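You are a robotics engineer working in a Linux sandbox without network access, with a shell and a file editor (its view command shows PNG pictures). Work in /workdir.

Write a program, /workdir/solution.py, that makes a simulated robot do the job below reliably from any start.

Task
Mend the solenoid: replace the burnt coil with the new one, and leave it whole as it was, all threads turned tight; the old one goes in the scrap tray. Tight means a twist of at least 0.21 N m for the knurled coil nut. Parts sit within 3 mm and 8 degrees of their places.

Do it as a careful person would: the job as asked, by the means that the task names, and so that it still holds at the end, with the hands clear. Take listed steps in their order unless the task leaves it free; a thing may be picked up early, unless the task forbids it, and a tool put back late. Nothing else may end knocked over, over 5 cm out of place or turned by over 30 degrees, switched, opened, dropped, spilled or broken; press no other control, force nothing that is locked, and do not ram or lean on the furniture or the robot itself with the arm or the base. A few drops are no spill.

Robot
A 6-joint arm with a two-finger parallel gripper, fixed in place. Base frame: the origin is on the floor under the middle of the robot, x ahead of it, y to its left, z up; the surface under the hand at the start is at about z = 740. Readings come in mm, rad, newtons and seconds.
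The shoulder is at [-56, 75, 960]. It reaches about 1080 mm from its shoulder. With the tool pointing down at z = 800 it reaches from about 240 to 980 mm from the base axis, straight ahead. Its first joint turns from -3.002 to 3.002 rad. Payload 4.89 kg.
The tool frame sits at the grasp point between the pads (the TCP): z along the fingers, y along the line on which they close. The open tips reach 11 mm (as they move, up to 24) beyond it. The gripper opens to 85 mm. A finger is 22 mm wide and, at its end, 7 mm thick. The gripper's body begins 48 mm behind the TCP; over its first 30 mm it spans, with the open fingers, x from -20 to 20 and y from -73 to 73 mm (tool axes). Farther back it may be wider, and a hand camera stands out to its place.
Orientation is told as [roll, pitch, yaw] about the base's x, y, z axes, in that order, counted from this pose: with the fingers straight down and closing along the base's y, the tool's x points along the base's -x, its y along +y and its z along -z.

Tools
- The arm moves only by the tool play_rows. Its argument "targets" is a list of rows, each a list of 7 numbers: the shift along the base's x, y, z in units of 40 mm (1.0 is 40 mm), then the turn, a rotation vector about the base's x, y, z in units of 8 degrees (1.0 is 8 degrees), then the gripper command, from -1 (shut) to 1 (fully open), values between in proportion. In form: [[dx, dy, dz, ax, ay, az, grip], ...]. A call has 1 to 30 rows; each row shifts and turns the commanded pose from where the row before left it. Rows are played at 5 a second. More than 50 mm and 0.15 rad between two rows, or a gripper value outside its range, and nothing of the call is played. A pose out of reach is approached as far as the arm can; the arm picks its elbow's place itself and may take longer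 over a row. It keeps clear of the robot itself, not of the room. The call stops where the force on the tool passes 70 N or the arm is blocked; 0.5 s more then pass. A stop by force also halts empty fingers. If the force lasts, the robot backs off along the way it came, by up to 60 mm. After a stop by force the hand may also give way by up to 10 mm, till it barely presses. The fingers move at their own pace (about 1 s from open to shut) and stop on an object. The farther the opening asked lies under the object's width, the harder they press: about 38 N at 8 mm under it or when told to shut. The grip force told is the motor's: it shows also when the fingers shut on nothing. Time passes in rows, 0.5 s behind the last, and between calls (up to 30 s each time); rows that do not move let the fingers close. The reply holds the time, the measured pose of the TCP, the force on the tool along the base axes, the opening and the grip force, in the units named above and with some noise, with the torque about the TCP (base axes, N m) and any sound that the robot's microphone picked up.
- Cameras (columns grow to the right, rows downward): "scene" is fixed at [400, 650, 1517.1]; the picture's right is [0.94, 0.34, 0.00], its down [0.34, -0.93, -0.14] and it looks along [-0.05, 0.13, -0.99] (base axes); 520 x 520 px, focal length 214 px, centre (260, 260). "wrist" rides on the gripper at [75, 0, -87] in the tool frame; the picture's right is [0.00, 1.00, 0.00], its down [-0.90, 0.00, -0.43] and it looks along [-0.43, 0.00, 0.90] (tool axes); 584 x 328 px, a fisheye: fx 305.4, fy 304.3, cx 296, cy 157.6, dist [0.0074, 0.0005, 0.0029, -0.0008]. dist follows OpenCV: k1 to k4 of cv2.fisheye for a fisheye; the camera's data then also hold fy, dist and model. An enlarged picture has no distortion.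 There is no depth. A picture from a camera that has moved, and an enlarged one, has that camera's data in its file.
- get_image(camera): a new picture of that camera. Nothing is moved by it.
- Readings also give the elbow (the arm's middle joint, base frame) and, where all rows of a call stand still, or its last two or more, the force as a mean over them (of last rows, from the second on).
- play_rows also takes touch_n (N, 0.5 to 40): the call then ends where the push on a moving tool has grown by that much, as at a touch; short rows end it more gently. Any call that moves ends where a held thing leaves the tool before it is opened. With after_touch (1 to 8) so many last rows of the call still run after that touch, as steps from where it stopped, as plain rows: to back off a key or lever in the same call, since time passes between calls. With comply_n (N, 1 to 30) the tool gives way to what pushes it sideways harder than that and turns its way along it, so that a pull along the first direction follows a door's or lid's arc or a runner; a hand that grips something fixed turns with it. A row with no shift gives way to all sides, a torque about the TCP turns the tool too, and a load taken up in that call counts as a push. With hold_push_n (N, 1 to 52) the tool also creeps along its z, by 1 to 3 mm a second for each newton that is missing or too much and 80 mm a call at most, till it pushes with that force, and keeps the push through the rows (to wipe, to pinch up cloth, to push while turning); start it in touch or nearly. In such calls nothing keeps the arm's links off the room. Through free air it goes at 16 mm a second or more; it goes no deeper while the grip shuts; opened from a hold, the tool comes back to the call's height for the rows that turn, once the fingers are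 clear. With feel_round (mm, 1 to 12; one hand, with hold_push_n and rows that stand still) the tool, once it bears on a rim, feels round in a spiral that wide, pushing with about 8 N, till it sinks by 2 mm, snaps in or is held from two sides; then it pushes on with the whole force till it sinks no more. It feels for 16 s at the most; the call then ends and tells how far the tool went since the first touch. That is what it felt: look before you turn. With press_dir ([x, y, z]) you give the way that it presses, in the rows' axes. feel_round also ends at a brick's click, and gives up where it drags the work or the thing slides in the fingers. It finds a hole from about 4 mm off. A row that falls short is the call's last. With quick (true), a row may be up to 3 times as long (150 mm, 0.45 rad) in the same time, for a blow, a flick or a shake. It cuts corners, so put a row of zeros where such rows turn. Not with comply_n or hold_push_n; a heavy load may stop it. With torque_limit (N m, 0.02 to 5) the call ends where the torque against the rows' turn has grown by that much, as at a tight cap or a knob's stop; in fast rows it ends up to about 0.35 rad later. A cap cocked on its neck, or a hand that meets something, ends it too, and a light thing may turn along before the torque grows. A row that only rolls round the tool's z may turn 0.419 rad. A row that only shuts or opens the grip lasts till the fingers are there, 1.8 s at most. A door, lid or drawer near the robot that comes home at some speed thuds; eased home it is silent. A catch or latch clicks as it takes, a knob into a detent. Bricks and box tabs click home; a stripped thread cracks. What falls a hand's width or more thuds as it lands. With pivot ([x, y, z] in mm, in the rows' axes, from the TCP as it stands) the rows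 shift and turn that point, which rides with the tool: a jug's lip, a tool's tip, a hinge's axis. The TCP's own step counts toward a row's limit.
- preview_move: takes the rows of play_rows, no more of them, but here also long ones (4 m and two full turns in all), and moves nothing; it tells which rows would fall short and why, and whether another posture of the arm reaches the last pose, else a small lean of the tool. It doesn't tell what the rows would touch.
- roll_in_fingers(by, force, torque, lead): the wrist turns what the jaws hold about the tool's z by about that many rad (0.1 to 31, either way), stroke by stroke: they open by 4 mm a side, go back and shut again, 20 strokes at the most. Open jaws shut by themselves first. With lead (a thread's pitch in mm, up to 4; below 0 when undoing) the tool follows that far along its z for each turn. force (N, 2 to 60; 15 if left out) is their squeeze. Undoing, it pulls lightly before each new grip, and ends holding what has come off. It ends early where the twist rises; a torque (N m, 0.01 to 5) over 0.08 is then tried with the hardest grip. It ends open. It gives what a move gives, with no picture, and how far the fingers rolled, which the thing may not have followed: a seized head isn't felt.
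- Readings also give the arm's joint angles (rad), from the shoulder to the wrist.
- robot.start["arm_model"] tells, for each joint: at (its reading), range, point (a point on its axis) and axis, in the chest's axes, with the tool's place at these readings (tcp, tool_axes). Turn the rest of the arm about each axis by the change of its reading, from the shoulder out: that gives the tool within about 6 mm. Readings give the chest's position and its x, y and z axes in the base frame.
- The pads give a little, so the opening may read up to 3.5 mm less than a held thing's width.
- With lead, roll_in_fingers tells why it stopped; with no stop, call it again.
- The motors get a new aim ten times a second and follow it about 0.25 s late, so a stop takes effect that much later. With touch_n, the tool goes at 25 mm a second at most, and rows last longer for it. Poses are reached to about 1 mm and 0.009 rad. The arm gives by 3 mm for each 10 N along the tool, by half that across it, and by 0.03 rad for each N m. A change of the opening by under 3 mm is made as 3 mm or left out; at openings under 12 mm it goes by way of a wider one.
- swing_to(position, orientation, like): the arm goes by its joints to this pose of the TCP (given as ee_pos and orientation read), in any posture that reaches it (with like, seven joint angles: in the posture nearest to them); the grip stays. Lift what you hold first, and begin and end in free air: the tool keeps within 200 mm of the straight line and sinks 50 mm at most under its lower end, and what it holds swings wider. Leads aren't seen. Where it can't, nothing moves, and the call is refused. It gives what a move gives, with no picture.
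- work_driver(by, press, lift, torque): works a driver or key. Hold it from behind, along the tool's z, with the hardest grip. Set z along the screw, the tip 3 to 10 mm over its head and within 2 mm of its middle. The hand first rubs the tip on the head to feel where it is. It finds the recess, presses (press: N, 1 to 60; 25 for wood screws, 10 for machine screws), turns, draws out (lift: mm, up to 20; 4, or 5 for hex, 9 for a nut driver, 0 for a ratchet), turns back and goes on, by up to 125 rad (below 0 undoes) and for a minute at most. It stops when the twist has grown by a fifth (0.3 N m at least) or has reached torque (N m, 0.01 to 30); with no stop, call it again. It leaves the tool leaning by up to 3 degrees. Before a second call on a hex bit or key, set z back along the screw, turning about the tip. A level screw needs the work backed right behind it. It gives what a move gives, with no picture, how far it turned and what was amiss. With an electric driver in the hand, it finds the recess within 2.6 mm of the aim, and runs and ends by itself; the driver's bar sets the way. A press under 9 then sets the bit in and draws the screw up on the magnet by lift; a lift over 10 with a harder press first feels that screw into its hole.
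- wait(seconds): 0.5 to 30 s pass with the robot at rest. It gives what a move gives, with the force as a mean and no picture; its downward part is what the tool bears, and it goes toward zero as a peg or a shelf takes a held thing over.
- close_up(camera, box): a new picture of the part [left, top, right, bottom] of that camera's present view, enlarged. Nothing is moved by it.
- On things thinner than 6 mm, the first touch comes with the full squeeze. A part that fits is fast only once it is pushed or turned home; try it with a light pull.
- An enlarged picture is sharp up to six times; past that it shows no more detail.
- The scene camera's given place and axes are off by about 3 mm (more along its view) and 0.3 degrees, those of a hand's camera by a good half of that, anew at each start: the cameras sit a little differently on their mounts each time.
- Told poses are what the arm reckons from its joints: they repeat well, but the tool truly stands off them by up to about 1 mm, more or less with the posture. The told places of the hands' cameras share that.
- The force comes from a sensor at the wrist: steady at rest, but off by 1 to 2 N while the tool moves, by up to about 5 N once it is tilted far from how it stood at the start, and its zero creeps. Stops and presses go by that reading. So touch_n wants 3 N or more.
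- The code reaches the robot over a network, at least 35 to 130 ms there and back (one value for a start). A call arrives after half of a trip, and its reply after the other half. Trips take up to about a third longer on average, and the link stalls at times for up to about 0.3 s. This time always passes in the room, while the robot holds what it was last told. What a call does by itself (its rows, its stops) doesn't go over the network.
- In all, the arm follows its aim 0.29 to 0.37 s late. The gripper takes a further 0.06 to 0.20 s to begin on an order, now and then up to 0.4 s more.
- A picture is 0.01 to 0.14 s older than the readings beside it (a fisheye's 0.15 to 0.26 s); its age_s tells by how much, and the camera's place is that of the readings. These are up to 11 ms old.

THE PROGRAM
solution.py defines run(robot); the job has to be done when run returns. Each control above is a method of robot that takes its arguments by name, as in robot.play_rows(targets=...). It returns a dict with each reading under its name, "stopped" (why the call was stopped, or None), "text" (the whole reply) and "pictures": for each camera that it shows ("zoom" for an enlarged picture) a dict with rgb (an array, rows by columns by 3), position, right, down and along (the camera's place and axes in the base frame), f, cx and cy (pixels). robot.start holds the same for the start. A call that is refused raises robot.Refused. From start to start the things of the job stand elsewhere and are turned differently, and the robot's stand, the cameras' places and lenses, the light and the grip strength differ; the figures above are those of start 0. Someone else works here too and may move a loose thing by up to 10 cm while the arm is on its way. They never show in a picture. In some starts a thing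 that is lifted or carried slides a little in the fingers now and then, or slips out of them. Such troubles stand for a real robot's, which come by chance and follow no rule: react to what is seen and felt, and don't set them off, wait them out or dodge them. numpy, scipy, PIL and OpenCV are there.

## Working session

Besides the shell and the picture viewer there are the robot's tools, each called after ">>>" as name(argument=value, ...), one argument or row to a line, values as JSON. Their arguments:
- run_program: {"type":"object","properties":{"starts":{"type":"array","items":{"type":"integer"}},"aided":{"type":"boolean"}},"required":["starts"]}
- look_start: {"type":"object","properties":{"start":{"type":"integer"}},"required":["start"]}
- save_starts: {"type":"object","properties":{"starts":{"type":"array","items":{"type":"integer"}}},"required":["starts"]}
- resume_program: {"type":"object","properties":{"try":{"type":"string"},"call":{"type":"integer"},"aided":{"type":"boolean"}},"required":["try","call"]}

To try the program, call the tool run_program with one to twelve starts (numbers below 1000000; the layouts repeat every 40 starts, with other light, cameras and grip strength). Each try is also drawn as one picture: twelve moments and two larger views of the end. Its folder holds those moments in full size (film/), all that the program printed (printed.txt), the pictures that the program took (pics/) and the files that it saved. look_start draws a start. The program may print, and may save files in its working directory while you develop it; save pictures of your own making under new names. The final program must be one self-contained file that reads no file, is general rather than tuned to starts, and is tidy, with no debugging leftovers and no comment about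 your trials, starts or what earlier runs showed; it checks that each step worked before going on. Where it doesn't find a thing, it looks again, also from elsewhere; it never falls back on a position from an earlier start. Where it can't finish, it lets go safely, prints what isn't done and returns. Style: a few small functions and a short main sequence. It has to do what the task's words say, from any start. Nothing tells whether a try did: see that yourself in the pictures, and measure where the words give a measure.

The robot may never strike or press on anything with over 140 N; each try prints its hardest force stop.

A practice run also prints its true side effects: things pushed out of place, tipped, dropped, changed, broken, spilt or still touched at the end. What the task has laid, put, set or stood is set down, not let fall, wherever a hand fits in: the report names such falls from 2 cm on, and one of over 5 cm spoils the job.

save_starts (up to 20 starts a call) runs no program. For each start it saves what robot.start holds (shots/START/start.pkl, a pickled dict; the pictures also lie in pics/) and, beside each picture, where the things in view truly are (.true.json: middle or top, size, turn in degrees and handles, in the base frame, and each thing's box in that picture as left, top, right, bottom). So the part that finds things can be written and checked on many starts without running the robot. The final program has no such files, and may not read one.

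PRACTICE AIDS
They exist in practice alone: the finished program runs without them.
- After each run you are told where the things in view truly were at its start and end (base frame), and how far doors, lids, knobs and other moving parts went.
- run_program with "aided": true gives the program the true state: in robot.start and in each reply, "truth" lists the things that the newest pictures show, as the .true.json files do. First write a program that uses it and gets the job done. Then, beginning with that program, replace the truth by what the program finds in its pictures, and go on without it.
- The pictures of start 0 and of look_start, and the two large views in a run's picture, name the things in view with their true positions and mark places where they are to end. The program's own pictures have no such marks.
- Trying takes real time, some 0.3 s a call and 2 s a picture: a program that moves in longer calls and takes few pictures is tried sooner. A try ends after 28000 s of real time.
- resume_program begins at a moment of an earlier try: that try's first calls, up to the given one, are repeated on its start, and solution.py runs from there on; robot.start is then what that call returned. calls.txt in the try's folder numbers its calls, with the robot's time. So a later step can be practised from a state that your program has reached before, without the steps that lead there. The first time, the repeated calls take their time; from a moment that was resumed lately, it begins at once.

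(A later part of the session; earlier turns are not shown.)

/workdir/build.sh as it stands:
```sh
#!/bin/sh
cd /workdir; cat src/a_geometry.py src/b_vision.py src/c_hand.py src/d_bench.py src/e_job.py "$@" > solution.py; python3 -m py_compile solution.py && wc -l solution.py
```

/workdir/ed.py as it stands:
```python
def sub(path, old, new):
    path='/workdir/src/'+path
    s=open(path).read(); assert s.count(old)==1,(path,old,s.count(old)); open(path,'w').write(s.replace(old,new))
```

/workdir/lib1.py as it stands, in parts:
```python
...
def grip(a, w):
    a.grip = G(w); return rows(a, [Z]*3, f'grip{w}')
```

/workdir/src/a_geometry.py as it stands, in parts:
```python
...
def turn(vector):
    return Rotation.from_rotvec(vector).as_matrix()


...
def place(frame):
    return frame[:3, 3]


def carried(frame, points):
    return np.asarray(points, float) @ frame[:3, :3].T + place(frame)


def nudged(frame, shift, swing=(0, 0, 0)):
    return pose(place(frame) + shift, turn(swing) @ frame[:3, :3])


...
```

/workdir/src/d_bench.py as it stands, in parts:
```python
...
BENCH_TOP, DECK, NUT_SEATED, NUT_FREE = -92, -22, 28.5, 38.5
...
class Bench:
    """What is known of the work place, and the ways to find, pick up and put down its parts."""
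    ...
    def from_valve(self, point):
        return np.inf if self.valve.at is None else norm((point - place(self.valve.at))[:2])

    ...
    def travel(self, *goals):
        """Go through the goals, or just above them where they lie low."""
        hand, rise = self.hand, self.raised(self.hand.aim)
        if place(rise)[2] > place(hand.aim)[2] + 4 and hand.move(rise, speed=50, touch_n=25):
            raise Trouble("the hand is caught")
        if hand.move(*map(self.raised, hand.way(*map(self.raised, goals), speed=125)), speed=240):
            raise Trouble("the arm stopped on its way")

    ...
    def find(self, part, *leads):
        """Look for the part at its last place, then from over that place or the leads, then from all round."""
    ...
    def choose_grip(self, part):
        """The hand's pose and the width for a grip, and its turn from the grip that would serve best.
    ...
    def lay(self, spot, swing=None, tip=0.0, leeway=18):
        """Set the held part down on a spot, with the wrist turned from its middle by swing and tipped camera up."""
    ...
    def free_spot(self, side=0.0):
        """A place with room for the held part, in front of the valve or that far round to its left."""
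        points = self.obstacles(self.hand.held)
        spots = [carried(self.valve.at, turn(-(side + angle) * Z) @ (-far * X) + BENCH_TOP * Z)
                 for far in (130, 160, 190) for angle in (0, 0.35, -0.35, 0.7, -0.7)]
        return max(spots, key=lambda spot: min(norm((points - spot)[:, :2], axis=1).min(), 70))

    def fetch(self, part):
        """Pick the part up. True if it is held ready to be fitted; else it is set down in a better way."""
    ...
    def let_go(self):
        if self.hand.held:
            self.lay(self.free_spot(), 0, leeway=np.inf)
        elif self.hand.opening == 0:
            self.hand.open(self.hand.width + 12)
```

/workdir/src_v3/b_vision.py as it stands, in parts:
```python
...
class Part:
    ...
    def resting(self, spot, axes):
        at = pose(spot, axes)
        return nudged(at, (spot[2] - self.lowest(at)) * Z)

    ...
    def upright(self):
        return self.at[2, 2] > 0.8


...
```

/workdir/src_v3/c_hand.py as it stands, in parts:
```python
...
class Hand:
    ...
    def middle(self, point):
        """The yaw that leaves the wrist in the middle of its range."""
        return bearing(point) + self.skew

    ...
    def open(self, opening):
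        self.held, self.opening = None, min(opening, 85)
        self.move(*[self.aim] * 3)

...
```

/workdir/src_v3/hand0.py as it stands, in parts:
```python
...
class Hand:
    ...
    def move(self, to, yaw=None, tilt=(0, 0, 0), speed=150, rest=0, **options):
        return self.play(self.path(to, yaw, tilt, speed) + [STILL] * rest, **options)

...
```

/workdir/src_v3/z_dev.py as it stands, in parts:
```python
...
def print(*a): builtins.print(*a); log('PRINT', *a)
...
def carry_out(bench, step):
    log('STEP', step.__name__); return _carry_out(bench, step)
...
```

View /workdir/runs/030_start47/film.png

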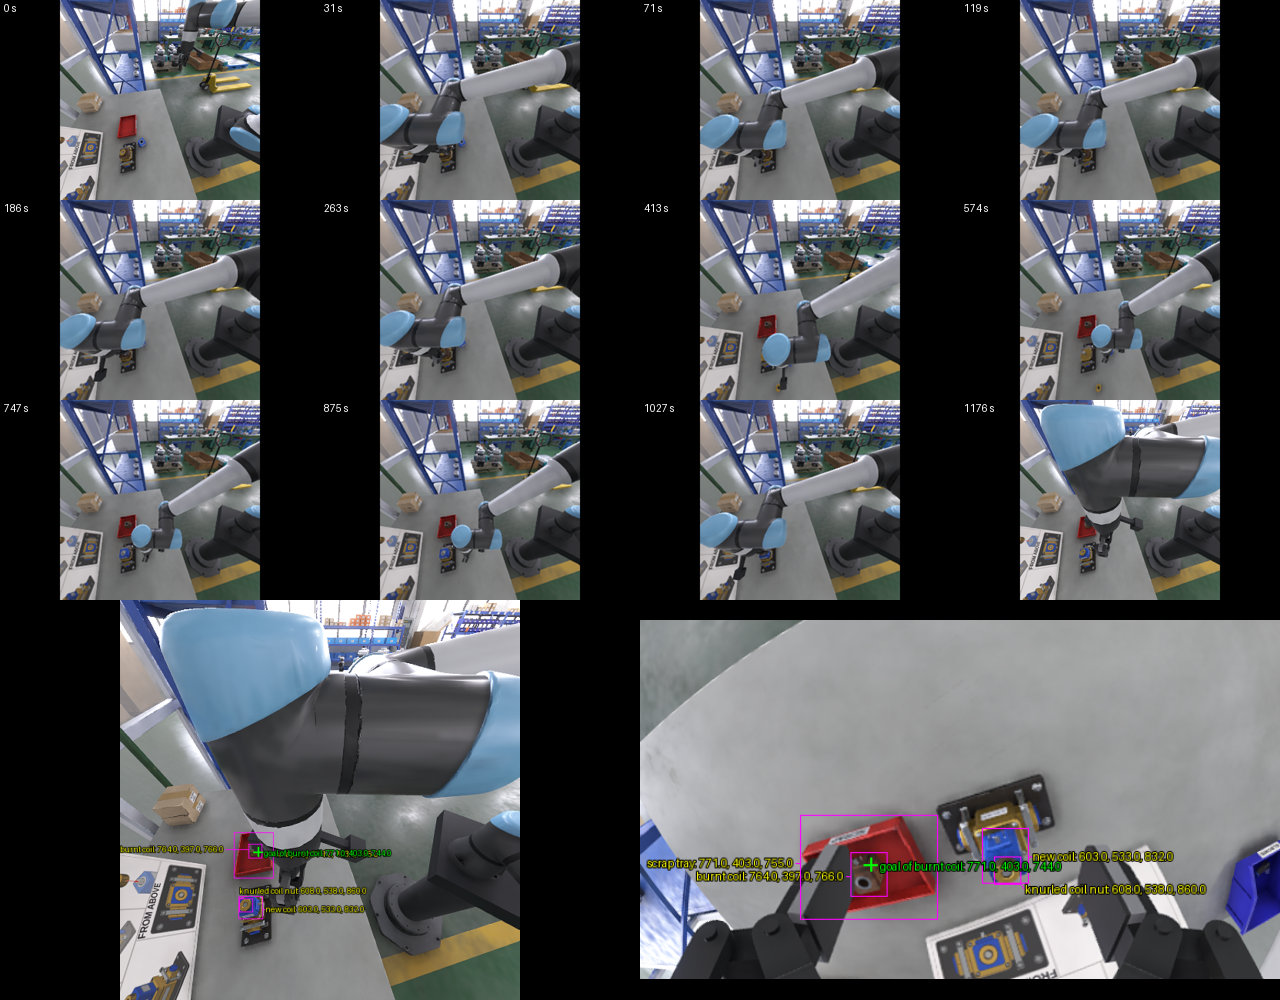

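```bash
cd /workdir && tail -n 14 runs/030_start47/calls.txt | cut -c1-260; sed -n '/^def snug_up/,/^def find_parts/p' solution.py
```

```text
538 1149.5 s play_rows
539 1156.3 s play_rows
540 1157.9 s play_rows
541 1159.1 s play_rows
542 1160.3 s play_rows
543 1161.5 s play_rows
544 1162.7 s play_rows
545 1163.9 s play_rows
546 1165.7 s play_rows
547 1167.8 s play_rows
548 1171.6 s play_rows
549 1173.4 s play_rows
550 1173.5 s close_up
551 1176.2 s play_rows
def snug_up(bench, zero):
    """Turn on in small steps; True once the twist shows that the nut is tight."""
    hand, twists = bench.hand, []
    for _ in range(30):
        step = nudged(hand.aim, 0, -0.015 * Z)
        hand.move(step, step)
        twists.append(hand.twist - zero)
        if np.sum(np.array(twists) > TIGHT) >= 2 or np.sum(np.array(twists) > 0.8 * TIGHT) >= 7:
            return True
    return False


def find_parts(bench):
```

```bash
cd /workdir && python3 - <<'EOF'
from ed import sub
sub('e_job.py', """>= 7:
            return True
""", """>= 7:
            print(f"The nut is tightened to {sorted(twists)[-2]:.2f} N m.")
            return True
""")
EOF
./build.sh && cp solution.py keep_final1.py && tail -n 22 solution.py
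```

```text
658 solution.py
                return True
        except (Trouble, bench.robot.Refused) as trouble:
            print(f"{step.__name__}: {trouble}")
            troubles.append(str(trouble))
            if troubles.count(str(trouble)) == 4 and "slipped" not in str(trouble):
                break
    return False


def withdraw(bench):
    bench.let_go()
    bench.look_over(place(bench.hand.at) * 0.8, 320)
    return True


def run(robot):
    bench = Bench(robot)
    steps = [find_parts, take_off_nut, scrap_old_coil, fit_new_coil, put_on_nut]
    while steps and carry_out(bench, steps[0]):
        steps.pop(0)
    carry_out(bench, withdraw)
    print("Not done: " + ", ".join(step.__name__ for step in steps) if steps else "The solenoid is mended.")
```

>>> run_program(
  starts=[20,21,22,23,24,25,26,27,28,29,30,31],
)

```text
start 20: the program ran to its end; ended at 620 s after 255 calls; force stops 0; side effects: none; picture: runs/031_start20/film.png
truly, at the start (base frame, mm): new coil middle [480.0, 721.0, 762.0], turned -115.0 degrees; knurled coil nut middle [537.0, 608.0, 860.0], turned -45.0 degrees; burnt coil middle [532.0, 603.0, 832.0], turned -45.0 degrees; scrap tray top [700.0, 474.0, 744.0], turned -45.0 degrees
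truly, at the end (base frame, mm): new coil middle [532.0, 602.0, 832.0], turned -45.0 degrees; knurled coil nut middle [537.0, 608.0, 860.0], turned 110.0 degrees; burnt coil middle [695.0, 468.0, 766.0], turned -45.0 degrees; scrap tray top [700.0, 474.0, 744.0], turned -45.0 degrees; scrap tray middle [700.0, 474.0, 755.0], turned -45.0 degrees
The nut is tightened to 0.30 N m.
The solenoid is mended.

start 21: the program ran to its end; ended at 696 s after 318 calls; force stops 0; side effects: none; picture: runs/031_start21/film.png
truly, at the start (base frame, mm): new coil middle [456.0, 618.0, 762.0], turned -118.0 degrees; knurled coil nut middle [643.0, 643.0, 860.0], turned -45.0 degrees; burnt coil middle [638.0, 638.0, 832.0], turned -45.0 degrees; scrap tray top [806.0, 509.0, 744.0], turned -45.0 degrees
truly, at the end (base frame, mm): new coil middle [638.0, 638.0, 832.0], turned -45.0 degrees; knurled coil nut middle [643.0, 643.0, 860.0], turned 107.0 degrees; burnt coil middle [801.0, 505.0, 766.0], turned -45.0 degrees; scrap tray top [806.0, 509.0, 744.0], turned -45.0 degrees; scrap tray middle [806.0, 509.0, 755.0], turned -45.0 degrees
fit_new_coil: the new coil slipped out of the fingers
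fit_new_coil: the new coil slipped out of the fingers
fit_new_coil: the new coil slipped out of the fingers
The nut is tightened to 0.30 N m.
The solenoid is mended.

start 22: the program ran to its end; ended at 640 s after 272 calls; force stops 0; side effects: none; picture: runs/031_start22/film.png
truly, at the start (base frame, mm): new coil middle [661.0, 684.0, 762.0], turned 35.0 degrees; knurled coil nut middle [643.0, 573.0, 860.0], turned -45.0 degrees; burnt coil middle [638.0, 567.0, 832.0], turned -45.0 degrees; scrap tray top [806.0, 438.0, 744.0], turned -45.0 degrees
truly, at the end (base frame, mm): new coil middle [638.0, 567.0, 832.0], turned -45.0 degrees; knurled coil nut middle [643.0, 573.0, 860.0], turned 108.0 degrees; burnt coil middle [801.0, 432.0, 766.0], turned -45.0 degrees; scrap tray middle [806.0, 438.0, 755.0], turned -45.0 degrees
fit_new_coil: the arm fell short of its aim
The nut is tightened to 0.30 N m.
The solenoid is mended.

start 23: the program ran to its end; ended at 583 s after 243 calls; force stops 0; side effects: none; picture: runs/031_start23/film.png
truly, at the start (base frame, mm): new coil middle [459.0, 749.0, 762.0], turned -173.0 degrees; knurled coil nut middle [502.0, 643.0, 860.0], turned -45.0 degrees; burnt coil middle [497.0, 638.0, 832.0], turned -45.0 degrees; scrap tray top [665.0, 509.0, 744.0], turned -45.0 degrees
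truly, at the end (base frame, mm): new coil middle [496.0, 638.0, 832.0], turned -44.0 degrees; knurled coil nut middle [502.0, 643.0, 860.0], turned 105.0 degrees; burnt coil middle [659.0, 502.0, 766.0], turned -45.0 degrees; scrap tray top [665.0, 509.0, 744.0], turned -45.0 degrees; scrap tray middle [665.0, 509.0, 755.0], turned -45.0 degrees
The nut is tightened to 0.34 N m.
The solenoid is mended.

start 24: the program ran to its end; ended at 584 s after 256 calls; force stops 0; side effects: none; picture: runs/031_start24/film.png
truly, at the start (base frame, mm): new coil middle [379.0, 703.0, 762.0], turned 120.0 degrees; knurled coil nut middle [537.0, 537.0, 860.0], turned -45.0 degrees; burnt coil middle [532.0, 532.0, 832.0], turned -45.0 degrees; scrap tray top [700.0, 403.0, 744.0], turned -45.0 degrees
truly, at the end (base frame, mm): new coil middle [532.0, 532.0, 832.0], turned -45.0 degrees; knurled coil nut middle [537.0, 537.0, 860.0], turned 109.0 degrees; burnt coil middle [694.0, 397.0, 766.0], turned -45.0 degrees; scrap tray top [700.0, 403.0, 744.0], turned -45.0 degrees; scrap tray middle [700.0, 403.0, 755.0], turned -45.0 degrees; leaflet middle [593.0, 760.0, 873.0], turned -34.0 degrees
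The nut is tightened to 0.32 N m.
The solenoid is mended.

start 25: the program ran to its end; ended at 601 s after 247 calls; force stops 0; side effects: none; picture: runs/031_start25/film.png
truly, at the start (base frame, mm): new coil middle [353.0, 767.0, 762.0], turned -61.0 degrees; knurled coil nut middle [537.0, 608.0, 860.0], turned -45.0 degrees; burnt coil middle [532.0, 603.0, 832.0], turned -45.0 degrees; scrap tray top [700.0, 474.0, 744.0], turned -45.0 degrees
truly, at the end (base frame, mm): new coil middle [531.0, 603.0, 832.0], turned -45.0 degrees; knurled coil nut middle [537.0, 608.0, 860.0], turned 100.0 degrees; burnt coil middle [694.0, 467.0, 766.0], turned -45.0 degrees; scrap tray top [700.0, 474.0, 744.0], turned -45.0 degrees; scrap tray middle [700.0, 474.0, 755.0], turned -45.0 degrees
The nut is tightened to 0.31 N m.
The solenoid is mended.

start 26: the program ran to its end; ended at 595 s after 250 calls; force stops 0; side effects: none; picture: runs/031_start26/film.png
truly, at the start (base frame, mm): new coil middle [516.0, 725.0, 762.0], turned 90.0 degrees; knurled coil nut middle [573.0, 643.0, 860.0], turned -45.0 degrees; burnt coil middle [567.0, 638.0, 832.0], turned -45.0 degrees; scrap tray top [735.0, 509.0, 744.0], turned -45.0 degrees
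truly, at the end (base frame, mm): new coil middle [567.0, 638.0, 832.0], turned -45.0 degrees; knurled coil nut middle [573.0, 643.0, 860.0], turned 106.0 degrees; burnt coil middle [730.0, 503.0, 766.0], turned -45.0 degrees; scrap tray top [735.0, 509.0, 744.0], turned -45.0 degrees; scrap tray middle [735.0, 509.0, 755.0], turned -45.0 degrees
The nut is tightened to 0.31 N m.
The solenoid is mended.

start 27: the program ran to its end; ended at 673 s after 294 calls; force stops 0; side effects: none; picture: runs/031_start27/film.png
truly, at the start (base frame, mm): new coil middle [545.0, 709.0, 762.0], turned -90.0 degrees; burnt coil middle [603.0, 603.0, 832.0], turned -45.0 degrees; scrap tray top [771.0, 474.0, 744.0], turned -45.0 degrees
truly, at the end (base frame, mm): new coil middle [603.0, 603.0, 832.0], turned -45.0 degrees; knurled coil nut middle [608.0, 608.0, 860.0], turned 108.0 degrees; burnt coil middle [766.0, 467.0, 766.0], turned -45.0 degrees; scrap tray top [771.0, 474.0, 744.0], turned -45.0 degrees; scrap tray middle [771.0, 474.0, 755.0], turned -45.0 degrees
fit_new_coil: the fingers missed the new coil
fit_new_coil: the new coil slipped out of the fingers
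The nut is tightened to 0.28 N m.
The solenoid is mended.

start 28: the program ran to its end; ended at 604 s after 250 calls; force stops 0; side effects: none; picture: runs/031_start28/film.png
truly, at the start (base frame, mm): new coil middle [570.0, 726.0, 762.0], turned -35.0 degrees; knurled coil nut middle [643.0, 573.0, 860.0], turned -45.0 degrees; burnt coil middle [638.0, 567.0, 832.0], turned -45.0 degrees; scrap tray top [806.0, 438.0, 744.0], turned -45.0 degrees
truly, at the end (base frame, mm): new coil middle [638.0, 567.0, 832.0], turned -45.0 degrees; knurled coil nut middle [643.0, 573.0, 860.0], turned 109.0 degrees; burnt coil middle [801.0, 432.0, 766.0], turned -45.0 degrees; scrap tray top [806.0, 438.0, 744.0], turned -45.0 degrees; scrap tray middle [806.0, 438.0, 755.0], turned -45.0 degrees
The nut is tightened to 0.29 N m.
The solenoid is mended.

start 29: the program ran to its end; ended at 649 s after 278 calls; force stops 0; side effects: none; picture: runs/031_start29/film.png
truly, at the start (base frame, mm): new coil middle [405.0, 696.0, 762.0], turned 165.0 degrees; knurled coil nut middle [608.0, 537.0, 860.0], turned -45.0 degrees; burnt coil middle [603.0, 532.0, 832.0], turned -45.0 degrees; scrap tray top [771.0, 403.0, 744.0], turned -45.0 degrees
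truly, at the end (base frame, mm): new coil middle [602.0, 532.0, 832.0], turned -45.0 degrees; knurled coil nut middle [608.0, 537.0, 860.0], turned 109.0 degrees; burnt coil middle [764.0, 397.0, 766.0], turned -45.0 degrees; scrap tray top [771.0, 403.0, 744.0], turned -45.0 degrees; scrap tray middle [771.0, 403.0, 755.0], turned -45.0 degrees
fit_new_coil: the new coil slipped out of the fingers
The nut is tightened to 0.32 N m.
The solenoid is mended.

start 30: the program ran to its end; ended at 646 s after 271 calls; force stops 0; side effects: none; picture: runs/031_start30/film.png
truly, at the start (base frame, mm): new coil middle [394.0, 740.0, 762.0], turned 147.0 degrees; knurled coil nut middle [502.0, 573.0, 860.0], turned -45.0 degrees; burnt coil middle [497.0, 567.0, 832.0], turned -45.0 degrees; scrap tray top [665.0, 438.0, 744.0], turned -45.0 degrees
truly, at the end (base frame, mm): new coil middle [497.0, 567.0, 832.0], turned -45.0 degrees; knurled coil nut middle [502.0, 573.0, 860.0], turned 111.0 degrees; burnt coil middle [659.0, 433.0, 766.0], turned -45.0 degrees; scrap tray top [665.0, 438.0, 744.0], turned -45.0 degrees; scrap tray middle [665.0, 438.0, 755.0], turned -45.0 degrees
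The nut is tightened to 0.28 N m.
The solenoid is mended.

start 31: the program ran to its end; ended at 652 s after 297 calls; force stops 0; side effects: none; picture: runs/031_start31/film.png
truly, at the start (base frame, mm): new coil middle [370.0, 744.0, 762.0], turned 154.0 degrees; knurled coil nut middle [537.0, 608.0, 860.0], turned -45.0 degrees; burnt coil middle [532.0, 603.0, 832.0], turned -45.0 degrees; scrap tray top [700.0, 474.0, 744.0], turned -45.0 degrees
truly, at the end (base frame, mm): new coil middle [532.0, 603.0, 832.0], turned -45.0 degrees; knurled coil nut middle [537.0, 608.0, 860.0], turned 105.0 degrees; burnt coil middle [694.0, 467.0, 766.0], turned -45.0 degrees; scrap tray top [700.0, 474.0, 744.0], turned -45.0 degrees; scrap tray middle [700.0, 474.0, 755.0], turned -45.0 degrees
fit_new_coil: the new coil is no longer there
The nut is tightened to 0.29 N m.
The solenoid is mended.
```

```bash
cd /workdir && python3 - <<'EOF'
from PIL import Image, ImageDraw
import glob
W,H=480,270
sheet=Image.new('RGB',(W*4,H*3))
for i,s in enumerate(range(20,32)):
    f=sorted(glob.glob(f'runs/031_start{s}/pics/*.png'))[-1]
    im=Image.open(f'runs/031_start{s}/film.png').convert('RGB').crop((640,620,1280,980)).resize((W,H))
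    ImageDraw.Draw(im).text((4,4),f'start {s}',fill=(255,255,0))
    sheet.paste(im,((i%4)*W,(i//4)*H))
sheet.save('v/ends031.png')
EOF
ls runs/031_start22/pics | grep png; sed -n '160,215p' runs/031_start22/calls.txt
```

```text
000_scene.png
000_wrist.png
001_scene.png
005_wrist.png
007_zoom.png
011_zoom.png
014_wrist.png
017_zoom.png
021_zoom.png
024_zoom.png
026_zoom.png
030_zoom.png
032_zoom.png
040_wrist.png
042_zoom.png
046_zoom.png
050_zoom.png
143_zoom.png
146_zoom.png
151_zoom.png
167_zoom.png
171_zoom.png
174_zoom.png
178_zoom.png
196_zoom.png
200_zoom.png
209_zoom.png
217_zoom.png
220_zoom.png
223_zoom.png
227_zoom.png
236_zoom.png
243_zoom.png
316_zoom.png
160 370.7 s play_rows
161 370.8 s close_up
162 372.6 s preview_move
163 376.8 s play_rows
164 377.9 s play_rows
165 378.0 s close_up
166 378.2 s preview_move
167 379.2 s play_rows
168 382.2 s play_rows
169 384.1 s play_rows
170 387.1 s play_rows
171 389.9 s play_rows
172 391.1 s play_rows
173 391.2 s close_up
174 396.0 s play_rows
175 398.5 s play_rows
176 400.2 s play_rows
177 403.7 s play_rows
178 406.9 s play_rows
179 408.6 s play_rows
180 408.7 s close_up
181 413.4 s play_rows
182 414.6 s play_rows
183 414.7 s close_up
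184 416.9 s play_rows
185 418.1 s play_rows
186 418.2 s close_up
187 418.9 s preview_move
188 420.9 s play_rows
189 422.1 s play_rows
190 422.2 s close_up
191 422.3 s preview_move
192 423.3 s play_rows
193 426.3 s play_rows
194 428.1 s play_rows
195 429.9 s play_rows
196 432.5 s play_rows
197 433.7 s play_rows
198 433.8 s close_up
199 435.5 s play_rows
200 437.5 s play_rows
201 439.0 s play_rows
202 440.8 s play_rows
203 441.9 s play_rows
204 443.9 s play_rows
205 444.0 s close_up
206 446.0 s play_rows
207 450.6 s play_rows
208 452.4 s play_rows
209 453.4 s play_rows
210 455.3 s play_rows
211 462.1 s play_rows
212 463.9 s play_rows
213 465.8 s play_rows
214 472.6 s play_rows
215 474.4 s play_rows
```

View /workdir/v/ends031.png

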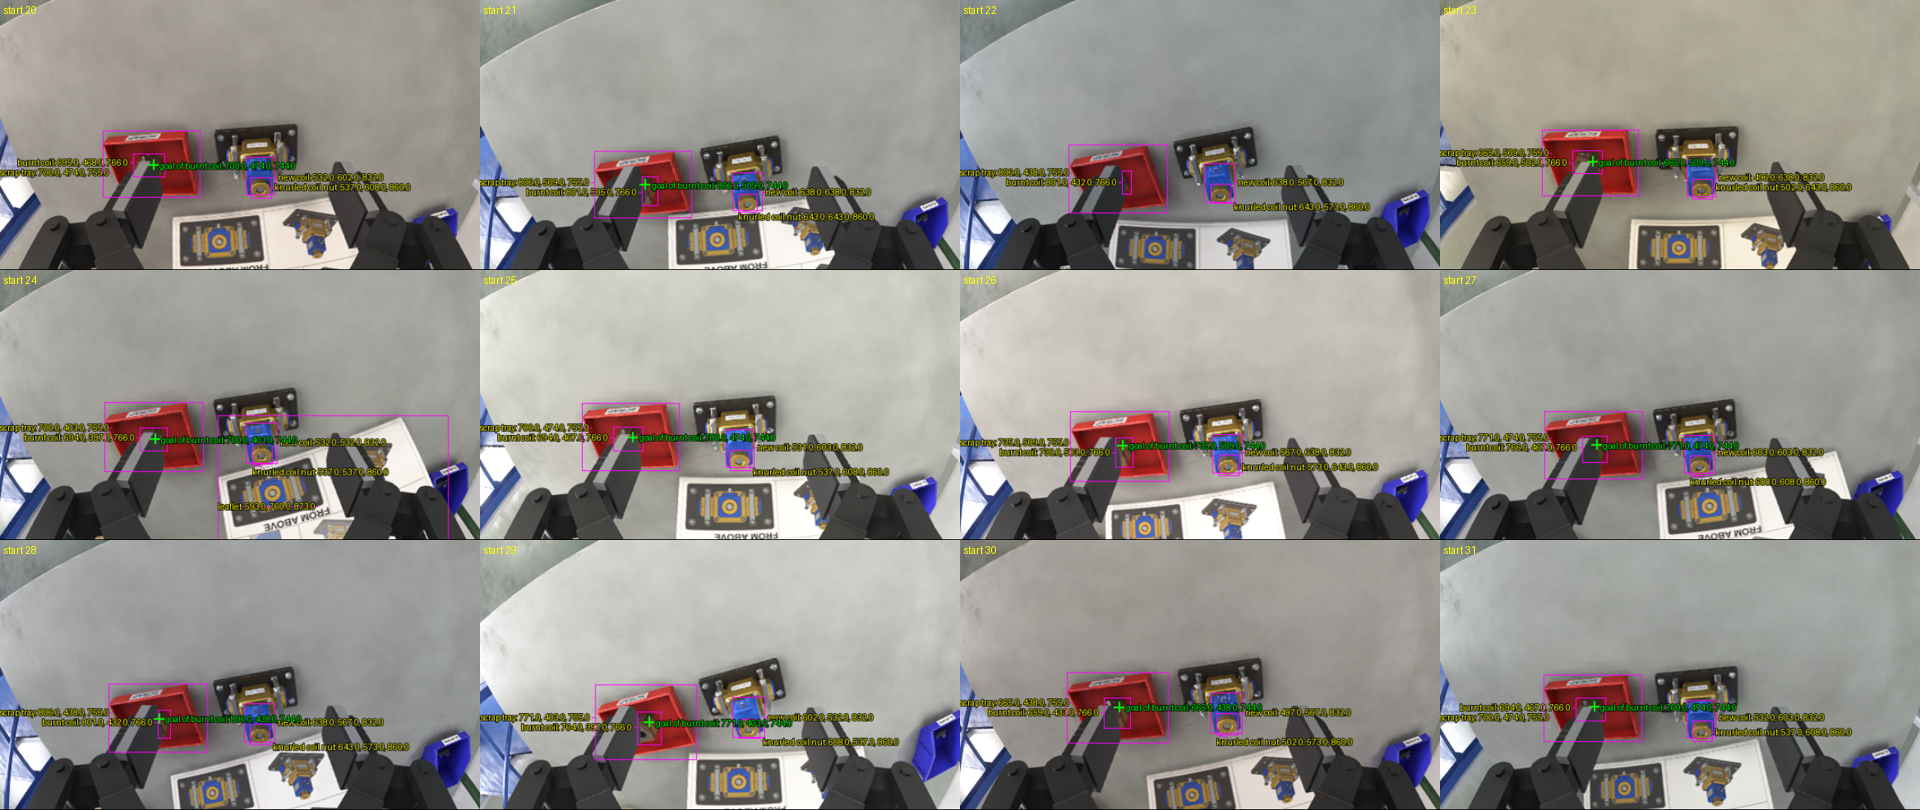

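View /workdir/runs/031_start22/film.png

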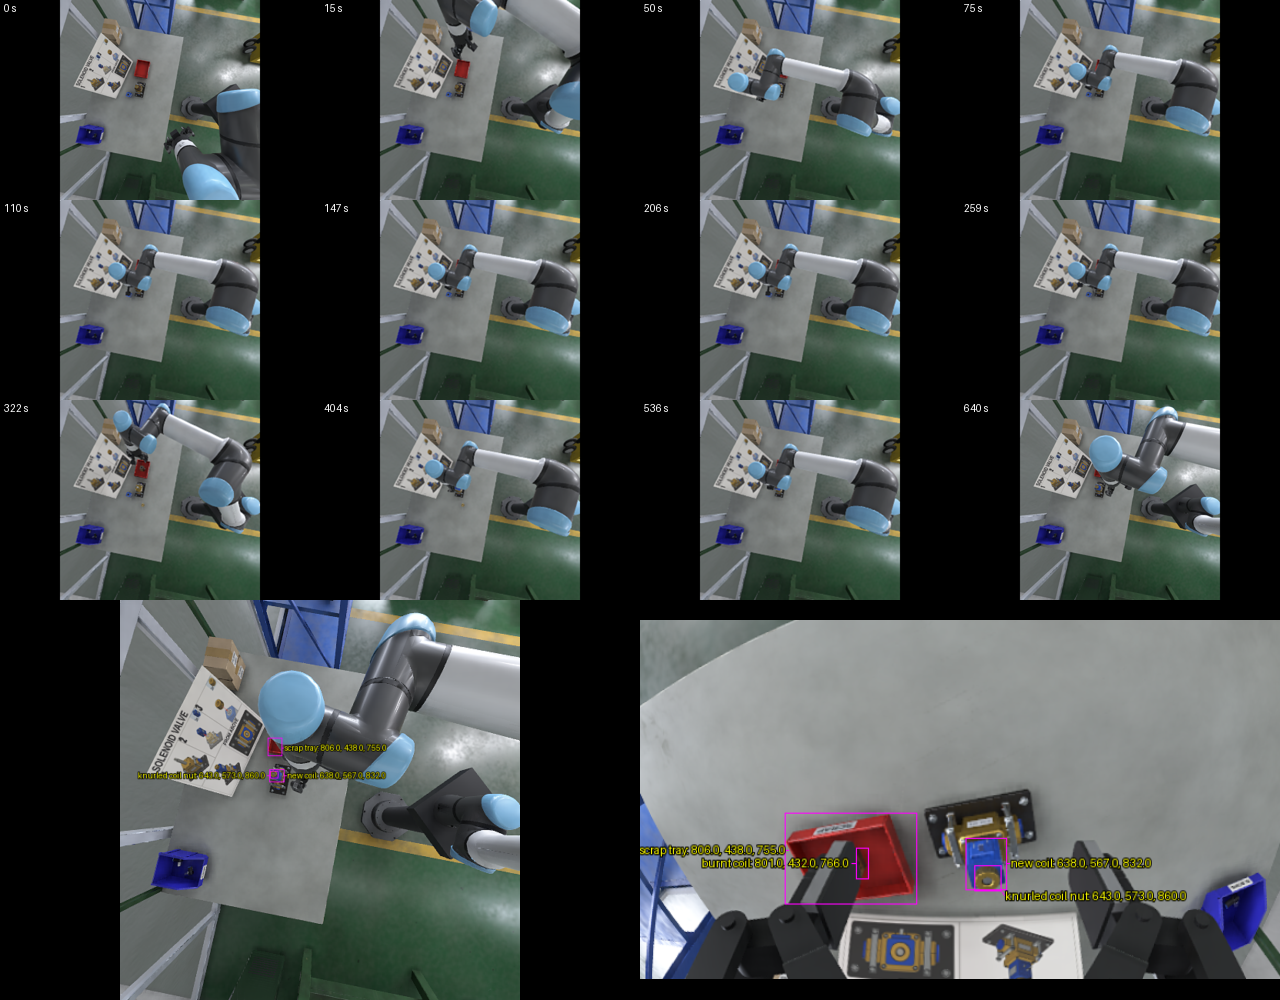

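```bash
cd /workdir && sed -n '118,160p' runs/031_start22/calls.txt | tr '\n' ';'; ./build.sh src/z_dev.py
```

```text
118 288.4 s play_rows;119 289.6 s play_rows;120 289.7 s close_up;121 289.9 s preview_move;122 291.5 s play_rows;123 292.5 s play_rows;124 296.1 s play_rows;125 298.0 s play_rows;126 298.1 s preview_move;127 302.9 s play_rows;128 305.9 s play_rows;129 308.9 s play_rows;130 311.2 s play_rows;131 312.8 s play_rows;132 315.6 s play_rows;133 317.3 s play_rows;134 319.1 s play_rows;135 319.2 s close_up;136 322.2 s play_rows;137 323.3 s play_rows;138 323.4 s close_up;139 328.3 s play_rows;140 329.5 s play_rows;141 329.6 s close_up;142 331.4 s preview_move;143 335.6 s play_rows;144 336.8 s play_rows;145 336.9 s close_up;146 337.1 s preview_move;147 338.1 s play_rows;148 341.4 s play_rows;149 343.2 s play_rows;150 348.4 s play_rows;151 349.5 s play_rows;152 349.6 s preview_move;153 350.6 s play_rows;154 356.3 s play_rows;155 359.1 s play_rows;156 361.2 s play_rows;157 363.0 s play_rows;158 365.8 s play_rows;159 368.9 s play_rows;160 370.7 s play_rows;708 solution.py
```

>>> run_program(
  starts=[22],
  aided=true,
)

```text
start 22: the program ran to its end; ended at 678 s after 301 calls; force stops 0; side effects: none; picture: runs/032_start22/film.png
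truly, at the start (base frame, mm): new coil middle [661.0, 684.0, 762.0], turned 35.0 degrees; knurled coil nut middle [643.0, 573.0, 860.0], turned -45.0 degrees; burnt coil middle [638.0, 567.0, 832.0], turned -45.0 degrees; scrap tray top [806.0, 438.0, 744.0], turned -45.0 degrees
truly, at the end (base frame, mm): new coil middle [638.0, 567.0, 832.0], turned -45.0 degrees; knurled coil nut middle [643.0, 573.0, 860.0], turned 105.0 degrees; burnt coil middle [801.0, 432.0, 766.0], turned -45.0 degrees; scrap tray middle [806.0, 438.0, 755.0], turned -45.0 degrees
fit_new_coil: the arm fell short of its aim
put_on_nut: the fingers missed the coil nut
The nut is tightened to 0.31 N m.
The solenoid is mended.
calls 301 time 678.1
```

```bash
cd /workdir && cp keep_final1.py solution.py && sed -n '/STEP fit_new_coil/,/STEP put_on_nut/p' runs/032_start22/log.txt | cut -c1-330 | head -50
```

```text
STEP fit_new_coil
 #139 327.4 n=12 d=[-169.5, 222.4, -0.2] r=[0.0, -0.0, 1.4]  -> [620.8, 649.2, 925.9] [-0.005, 0.0, 0.611] F[0.2, 0.0, 0.5] T0.0 w85.2 g0.0 
 #140 328.6 n=2 d=[0.0, 0.0, 0.0] r=[-0.0, 0.0, 0.0]  -> [620.9, 649.3, 925.9] [-0.003, 0.0, 0.609] F[0.52, -0.31, 0.67] T0.0 w85.2 g0.0 
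 #141 close_up {'camera': 'wrist', 'box': [242, 98, 377, 233]}
SEES new coil 0.951 [658.6, 689.2, 762.5] yaw 124.9 z-axis [-0.0, -0.0, 1.0] err [1.9, -1.0, 0.5] true yaw 35.0 tilt 0 cpu 1.7
 #143 334.6 n=17 d=[37.9, 39.8, -91.7] r=[0.0, 0.0, 1.57]  -> [658.9, 688.9, 833.7] [0.002, 0.002, 2.18] F[-0.2, -0.2, -0.3] T0.01 w52.4 g0.1 
 #144 335.8 n=2 d=[0.0, 0.0, 0.0] r=[0.0, 0.0, 0.0]  -> [658.9, 689.0, 833.8] [0.002, 0.002, 2.18] F[0.02, -0.3, -0.29] T0.02 w52.4 g0.0 
 #145 close_up {'camera': 'wrist', 'box': [189, 48, 405, 265]}
SEES new coil 0.943 [658.3, 689.8, 761.6] yaw 124.8 z-axis [0.0, -0.01, 1.0] err [1.6, -0.4, -0.4] true yaw 35.0 tilt 0 cpu 0.1
 #147 337.1 n=1 d=[-0.4, 0.7, -2.9] r=[0.0, -0.0, -0.0]  -> [659.6, 689.9, 830.9] [0.002, 0.002, 2.18] F[-0.2, 0.2, 0.5] T0.01 w52.4 g0.1 
 #148 340.5 n=13 d=[-0.4, -0.0, -60.3] r=[0.0, -0.0, -0.0] {'touch_n': 6} -> [658.8, 689.5, 771.3] [0.002, 0.002, 2.18] F[0.1, 0.1, 0.3] T0.02 w52.4 g0.0 
 #149 342.2 n=3 d=[0.0, 0.0, 0.0] r=[0.0, -0.0, -0.0]  -> [658.8, 689.5, 771.4] [0.0, 0.002, 2.18] F[-0.17, -0.26, 0.52] T0.02 w40.0 g42.3 
 #150 347.4 n=11 d=[0.0, 0.0, 107.5] r=[-0.0, -0.0, -0.0] {'touch_n': 25} -> [658.0, 688.2, 878.9] [-0.004, 0.0, 2.178] F[0.1, 0.2, -1.3] T-0.03 w40.0 g41.6 
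 #151 348.5 n=17 d=[-12.6, -117.1, 59.4] r=[-0.01, 0.01, -1.39]  -> [658.2, 688.0, 881.4] [-0.005, 0.0, 2.117] F[0.3, -0.5, -1.4] T-0.01 w40.0 g42.4 {'out of reach, approached as far as the arm can': 'row 1 (row 1: joint 3 at its end (1 is at the shoulder); short by 4.0 '}
PRINT fit_new_coil: the arm fell short of its aim
 #153 349.6 n=1 d=[0.0, 0.0, 6.2] r=[-0.0, -0.0, -0.0] {'touch_n': 25} -> [657.5, 687.5, 887.6] [-0.007, -0.002, 2.117] F[0.1, -0.4, -1.3] T-0.01 w40.0 g42.0 
 #154 355.1 n=23 d=[-104.4, -208.9, -66.1] r=[-0.0, 0.01, -1.55]  -> [552.7, 479.4, 822.0] [0.0, -0.003, 0.564] F[-0.2, -0.3, -2.0] T-0.01 w40.0 g42.0 
 #155 357.9 n=10 d=[0.3, -0.1, -43.1] r=[-0.0, 0.0, 0.0] {'touch_n': 7} -> [552.4, 479.2, 778.3] [0.0, -0.004, 0.565] F[-0.1, -0.2, -1.6] T0.02 w40.0 g42.3 
 #156 360.0 n=29 d=[0.4, -0.1, -45.9] r=[-0.0, 0.0, -0.0] {'touch_n': 4} -> [552.8, 479.3, 771.8] [0.0, -0.002, 0.565] F[0.4, -0.2, 0.3] T0.02 w40.0 g42.6 {'stopped in row 7': 'the force on the tool changed by as much as was asked; the commanded p'}
 #157 361.7 n=3 d=[0.0, 0.0, 0.0] r=[-0.0, 0.0, 0.0]  -> [552.9, 479.4, 771.8] [0.0, -0.002, 0.565] F[0.25, -0.02, 0.29] T0.01 w52.4 g0.0 
 #158 364.5 n=6 d=[0.0, 0.0, 50.2] r=[0.0, 0.0, -0.0] {'touch_n': 25} -> [552.3, 479.3, 822.0] [0.0, -0.004, 0.565] F[-0.2, 0.2, -0.1] T-0.02 w52.4 g0.0 
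 #159 367.7 n=12 d=[0.5, 0.5, 103.5] r=[-0.0, 0.0, 1.57]  -> [552.3, 479.3, 925.1] [-0.001, -0.002, 2.135] F[0.3, 0.4, 0.1] T-0.02 w52.4 g0.1 
 #160 369.5 n=2 d=[0.0, 0.0, 0.0] r=[0.0, 0.0, -0.0]  -> [552.3, 479.4, 925.1] [-0.001, -0.002, 2.135] F[0.21, 0.05, -0.06] T-0.01 w85.2 g0.1 
 #161 close_up {'camera': 'wrist', 'box': [223, 37, 369, 182]}
SEES new coil 0.951 [554.9, 479.9, 762.8] yaw 32.3 z-axis [-0.01, -0.0, 1.0] err [2.6, -0.1, 0.7] true yaw -57.0 tilt 0 cpu 1.6
 #163 375.5 n=17 d=[2.2, 0.4, -106.3] r=[-0.0, 0.0, -1.57]  -> [554.9, 479.5, 818.5] [-0.002, -0.002, 0.56] F[-0.4, 0.3, 0.4] T0.0 w52.4 g0.0 
 #164 376.7 n=2 d=[0.0, 0.0, 0.0] r=[0.0, -0.0, -0.0]  -> [554.7, 479.6, 818.5] [-0.002, -0.002, 0.56] F[0.01, 0.45, 0.43] T0.0 w52.4 g0.1 
 #165 close_up {'camera': 'wrist', 'box': [180, 51, 415, 286]}
SEES new coil 0.936 [554.9, 480.2, 761.5] yaw 32.5 z-axis [-0.01, -0.0, 1.0] err [2.6, 0.1, -0.6] true yaw -57.0 tilt 0 cpu 0.1
 #167 377.9 n=1 d=[0.1, 0.4, 3.3] r=[0.0, 0.0, 0.01]  -> [555.2, 480.1, 822.2] [-0.002, -0.002, 0.56] F[0.2, 0.0, 0.1] T-0.01 w52.4 g0.0 
 #168 380.9 n=11 d=[-0.1, 0.0, -51.6] r=[0.0, 0.0, 0.0] {'touch_n': 6} -> [555.2, 479.8, 770.8] [-0.002, -0.002, 0.569] F[-0.1, -0.3, 0.7] T0.02 w52.4 g0.0 
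 #169 382.9 n=3 d=[0.0, 0.0, 0.0] r=[0.0, 0.0, -0.0]  -> [555.0, 479.9, 770.7] [0.0, -0.002, 0.569] F[0.0, -0.37, 0.67] T0.02 w40.0 g42.2 
 #170 385.8 n=6 d=[0.0, 0.0, 53.4] r=[-0.0, 0.0, 0.0] {'touch_n': 25} -> [554.6, 480.3, 823.6] [0.0, -0.002, 0.569] F[0.2, 0.1, -1.2] T-0.03 w40.0 g42.6 
 #171 388.7 n=10 d=[90.9, 91.3, 113.8] r=[-0.01, 0.01, 0.22]  -> [645.4, 570.8, 937.6] [0.004, 0.016, 0.791] F[0.2, 0.1, -1.9] T0.01 w40.0 g42.2 
 #172 389.8 n=2 d=[0.0, 0.0, 0.0] r=[0.0, 0.0, 0.0]  -> [645.4, 570.7, 937.6] [0.004, 0.016, 0.791] F[0.21, 0.07, -1.46] T0.0 w40.0 g41.8 
 #173 close_up {'camera': 'wrist', 'box': [143, 67, 454, 328]}
SEES new coil 0.936 [645.7, 569.8, 928.2] yaw 45.4 z-axis [0.01, 0.01, 1.0] err [2.4, -0.5, -0.7] true yaw -45.0 tilt 1 cpu 0.2
 #174 394.7 n=19 d=[-0.4, 1.3, -89.7] r=[0.01, -0.01, -0.0] {'touch_n': 13} -> [645.6, 572.7, 847.9] [0.005, 0.007, 0.782] F[0.2, -0.5, -1.3] T0.01 w40.0 g42.5 
 #175 397.2 n=29 d=[-0.1, -0.1, -46.0] r=[0.0, -0.0, 0.0] {'touch_n': 10} -> [645.5, 572.7, 840.9] [0.003, 0.005, 0.782] F[0.3, 0.0, 0.6] T0.01 w40.0 g41.6 {'stopped in row 10': 'the force on the tool changed by as much as was asked; the commanded p'}
 #176 399.0 n=3 d=[0.0, 0.0, 0.0] r=[-0.0, 0.0, -0.0]  -> [645.5, 572.7, 840.9] [0.003, 0.005, 0.782] F[0.1, -0.13, 0.13] T0.01 w52.4 g0.0 
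 #177 402.3 n=7 d=[0.0, 0.0, 63.0] r=[0.0, 0.0, 0.0] {'touch_n': 25} -> [645.1, 572.7, 903.4] [0.003, 0.005, 0.782] F[0.0, -0.2, 0.1] T-0.01 w52.4 g0.0 
 #178 405.5 n=12 d=[0.4, -0.8, 21.7] r=[-0.0, -0.01, -1.57]  -> [645.3, 571.2, 925.5] [0.002, 0.007, -0.782] F[0.5, -0.5, -0.1] T-0.02 w52.4 g0.0 
 #179 407.2 n=2 d=[0.0, 0.0, 0.0] r=[0.0, -0.0, 0.0]  -> [645.3, 571.2, 925.5] [0.002, 0.007, -0.782] F[0.5, -0.14, -0.18] T-0.02 w85.2 g0.1 
 #180 close_up {'camera': 'wrist', 'box': [201, 45, 395, 239]}
SEES new coil 0.951 [645.2, 570.9, 832.0] yaw 45.0 z-axis [-0.01, 0.01, 1.0] err [1.9, -1.4, -0.0] true yaw -45.0 tilt 0 cpu 1.6
STEP put_on_nut
```

```bash
cd /workdir && grep -l "fell short" runs/*/printed.txt | tr '\n' ' '; cat > src/z_far.py <<'EOF'
def toss(bench, part, rng):
    hand = bench.hand
    for _ in range(6):
        try:
            bench.let_go(); bench.find(part)
            if not bench.fetch(part): continue
            a, d = np.pi + rng.uniform(-0.3, 1.1), rng.uniform(68, 100)
            p = carried(bench.valve.at, turn(a * Z) @ (-d * X) + BENCH_TOP * Z)
            lean = hand.lean(p + 150 * Z)
            front = carried(bench.valve.at, -130 * X + BENCH_TOP * Z)
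            axes = turn(lean) @ turn((hand.middle(p) + rng.uniform(-1.2, 1.2)) * Z)
            goals = [part.resting(q, axes @ hand.grip[:3, :3]) @ inv(hand.grip) for q in (front, p)]
            bench.travel(*goals)
            hand.move(nudged(goals[-1], 8 * Z), speed=20, touch_n=4)
            hand.open(hand.width + 8); bench.robot.wait(seconds=3)
            hand.move(nudged(hand.aim, 70 * Z), speed=50, touch_n=25)
            print(f'PUT {part.name} {d:.0f} mm behind, r {norm(p[:2]):.0f}'); return
        except Trouble as t: print('toss:', t)
def away(part):
    def step(bench):
        bench.find(part)
        local = carried(inv(bench.valve.at), place(part.at))
        if local[0] < -60 and part.upright() and bench.from_valve(place(part.at)) > 110: return True
        g = bench.choose_grip(part)[0]
        print('  at', np.round(local, 1), 'r', round(norm(place(part.at)[:2])), np.round(part.at[:3, 2], 2), 'grip tilt', round(float(np.degrees(np.arccos(min(g[2, 2], 1)))), 1))
        if bench.fetch(part): bench.lay(bench.free_spot(), 0)
        return False
    return step
def _run(robot):
    bench = Bench(robot); rng = np.random.default_rng(int(sum(robot.start['ee_pos']) * 10))
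    ok = all(carry_out(bench, s) for s in (find_parts, take_off_nut, scrap_old_coil))
    for part, n, last in ((bench.new, 3, fit_new_coil), (bench.nut, 3, None)):
        for i in range(n):
            if ok: toss(bench, part, rng); t = ROBOT.t; ok = carry_out(bench, away(part)); print('RECOVERED' if ok else 'LOST', round(ROBOT.t - t))
        if last: ok = ok and carry_out(bench, last)
    carry_out(bench, withdraw)
EOF
./build.sh src/z_dev.py src/z_far.py
```

```text
runs/029_start90/printed.txt runs/031_start22/printed.txt runs/032_start22/printed.txt 744 solution.py
```

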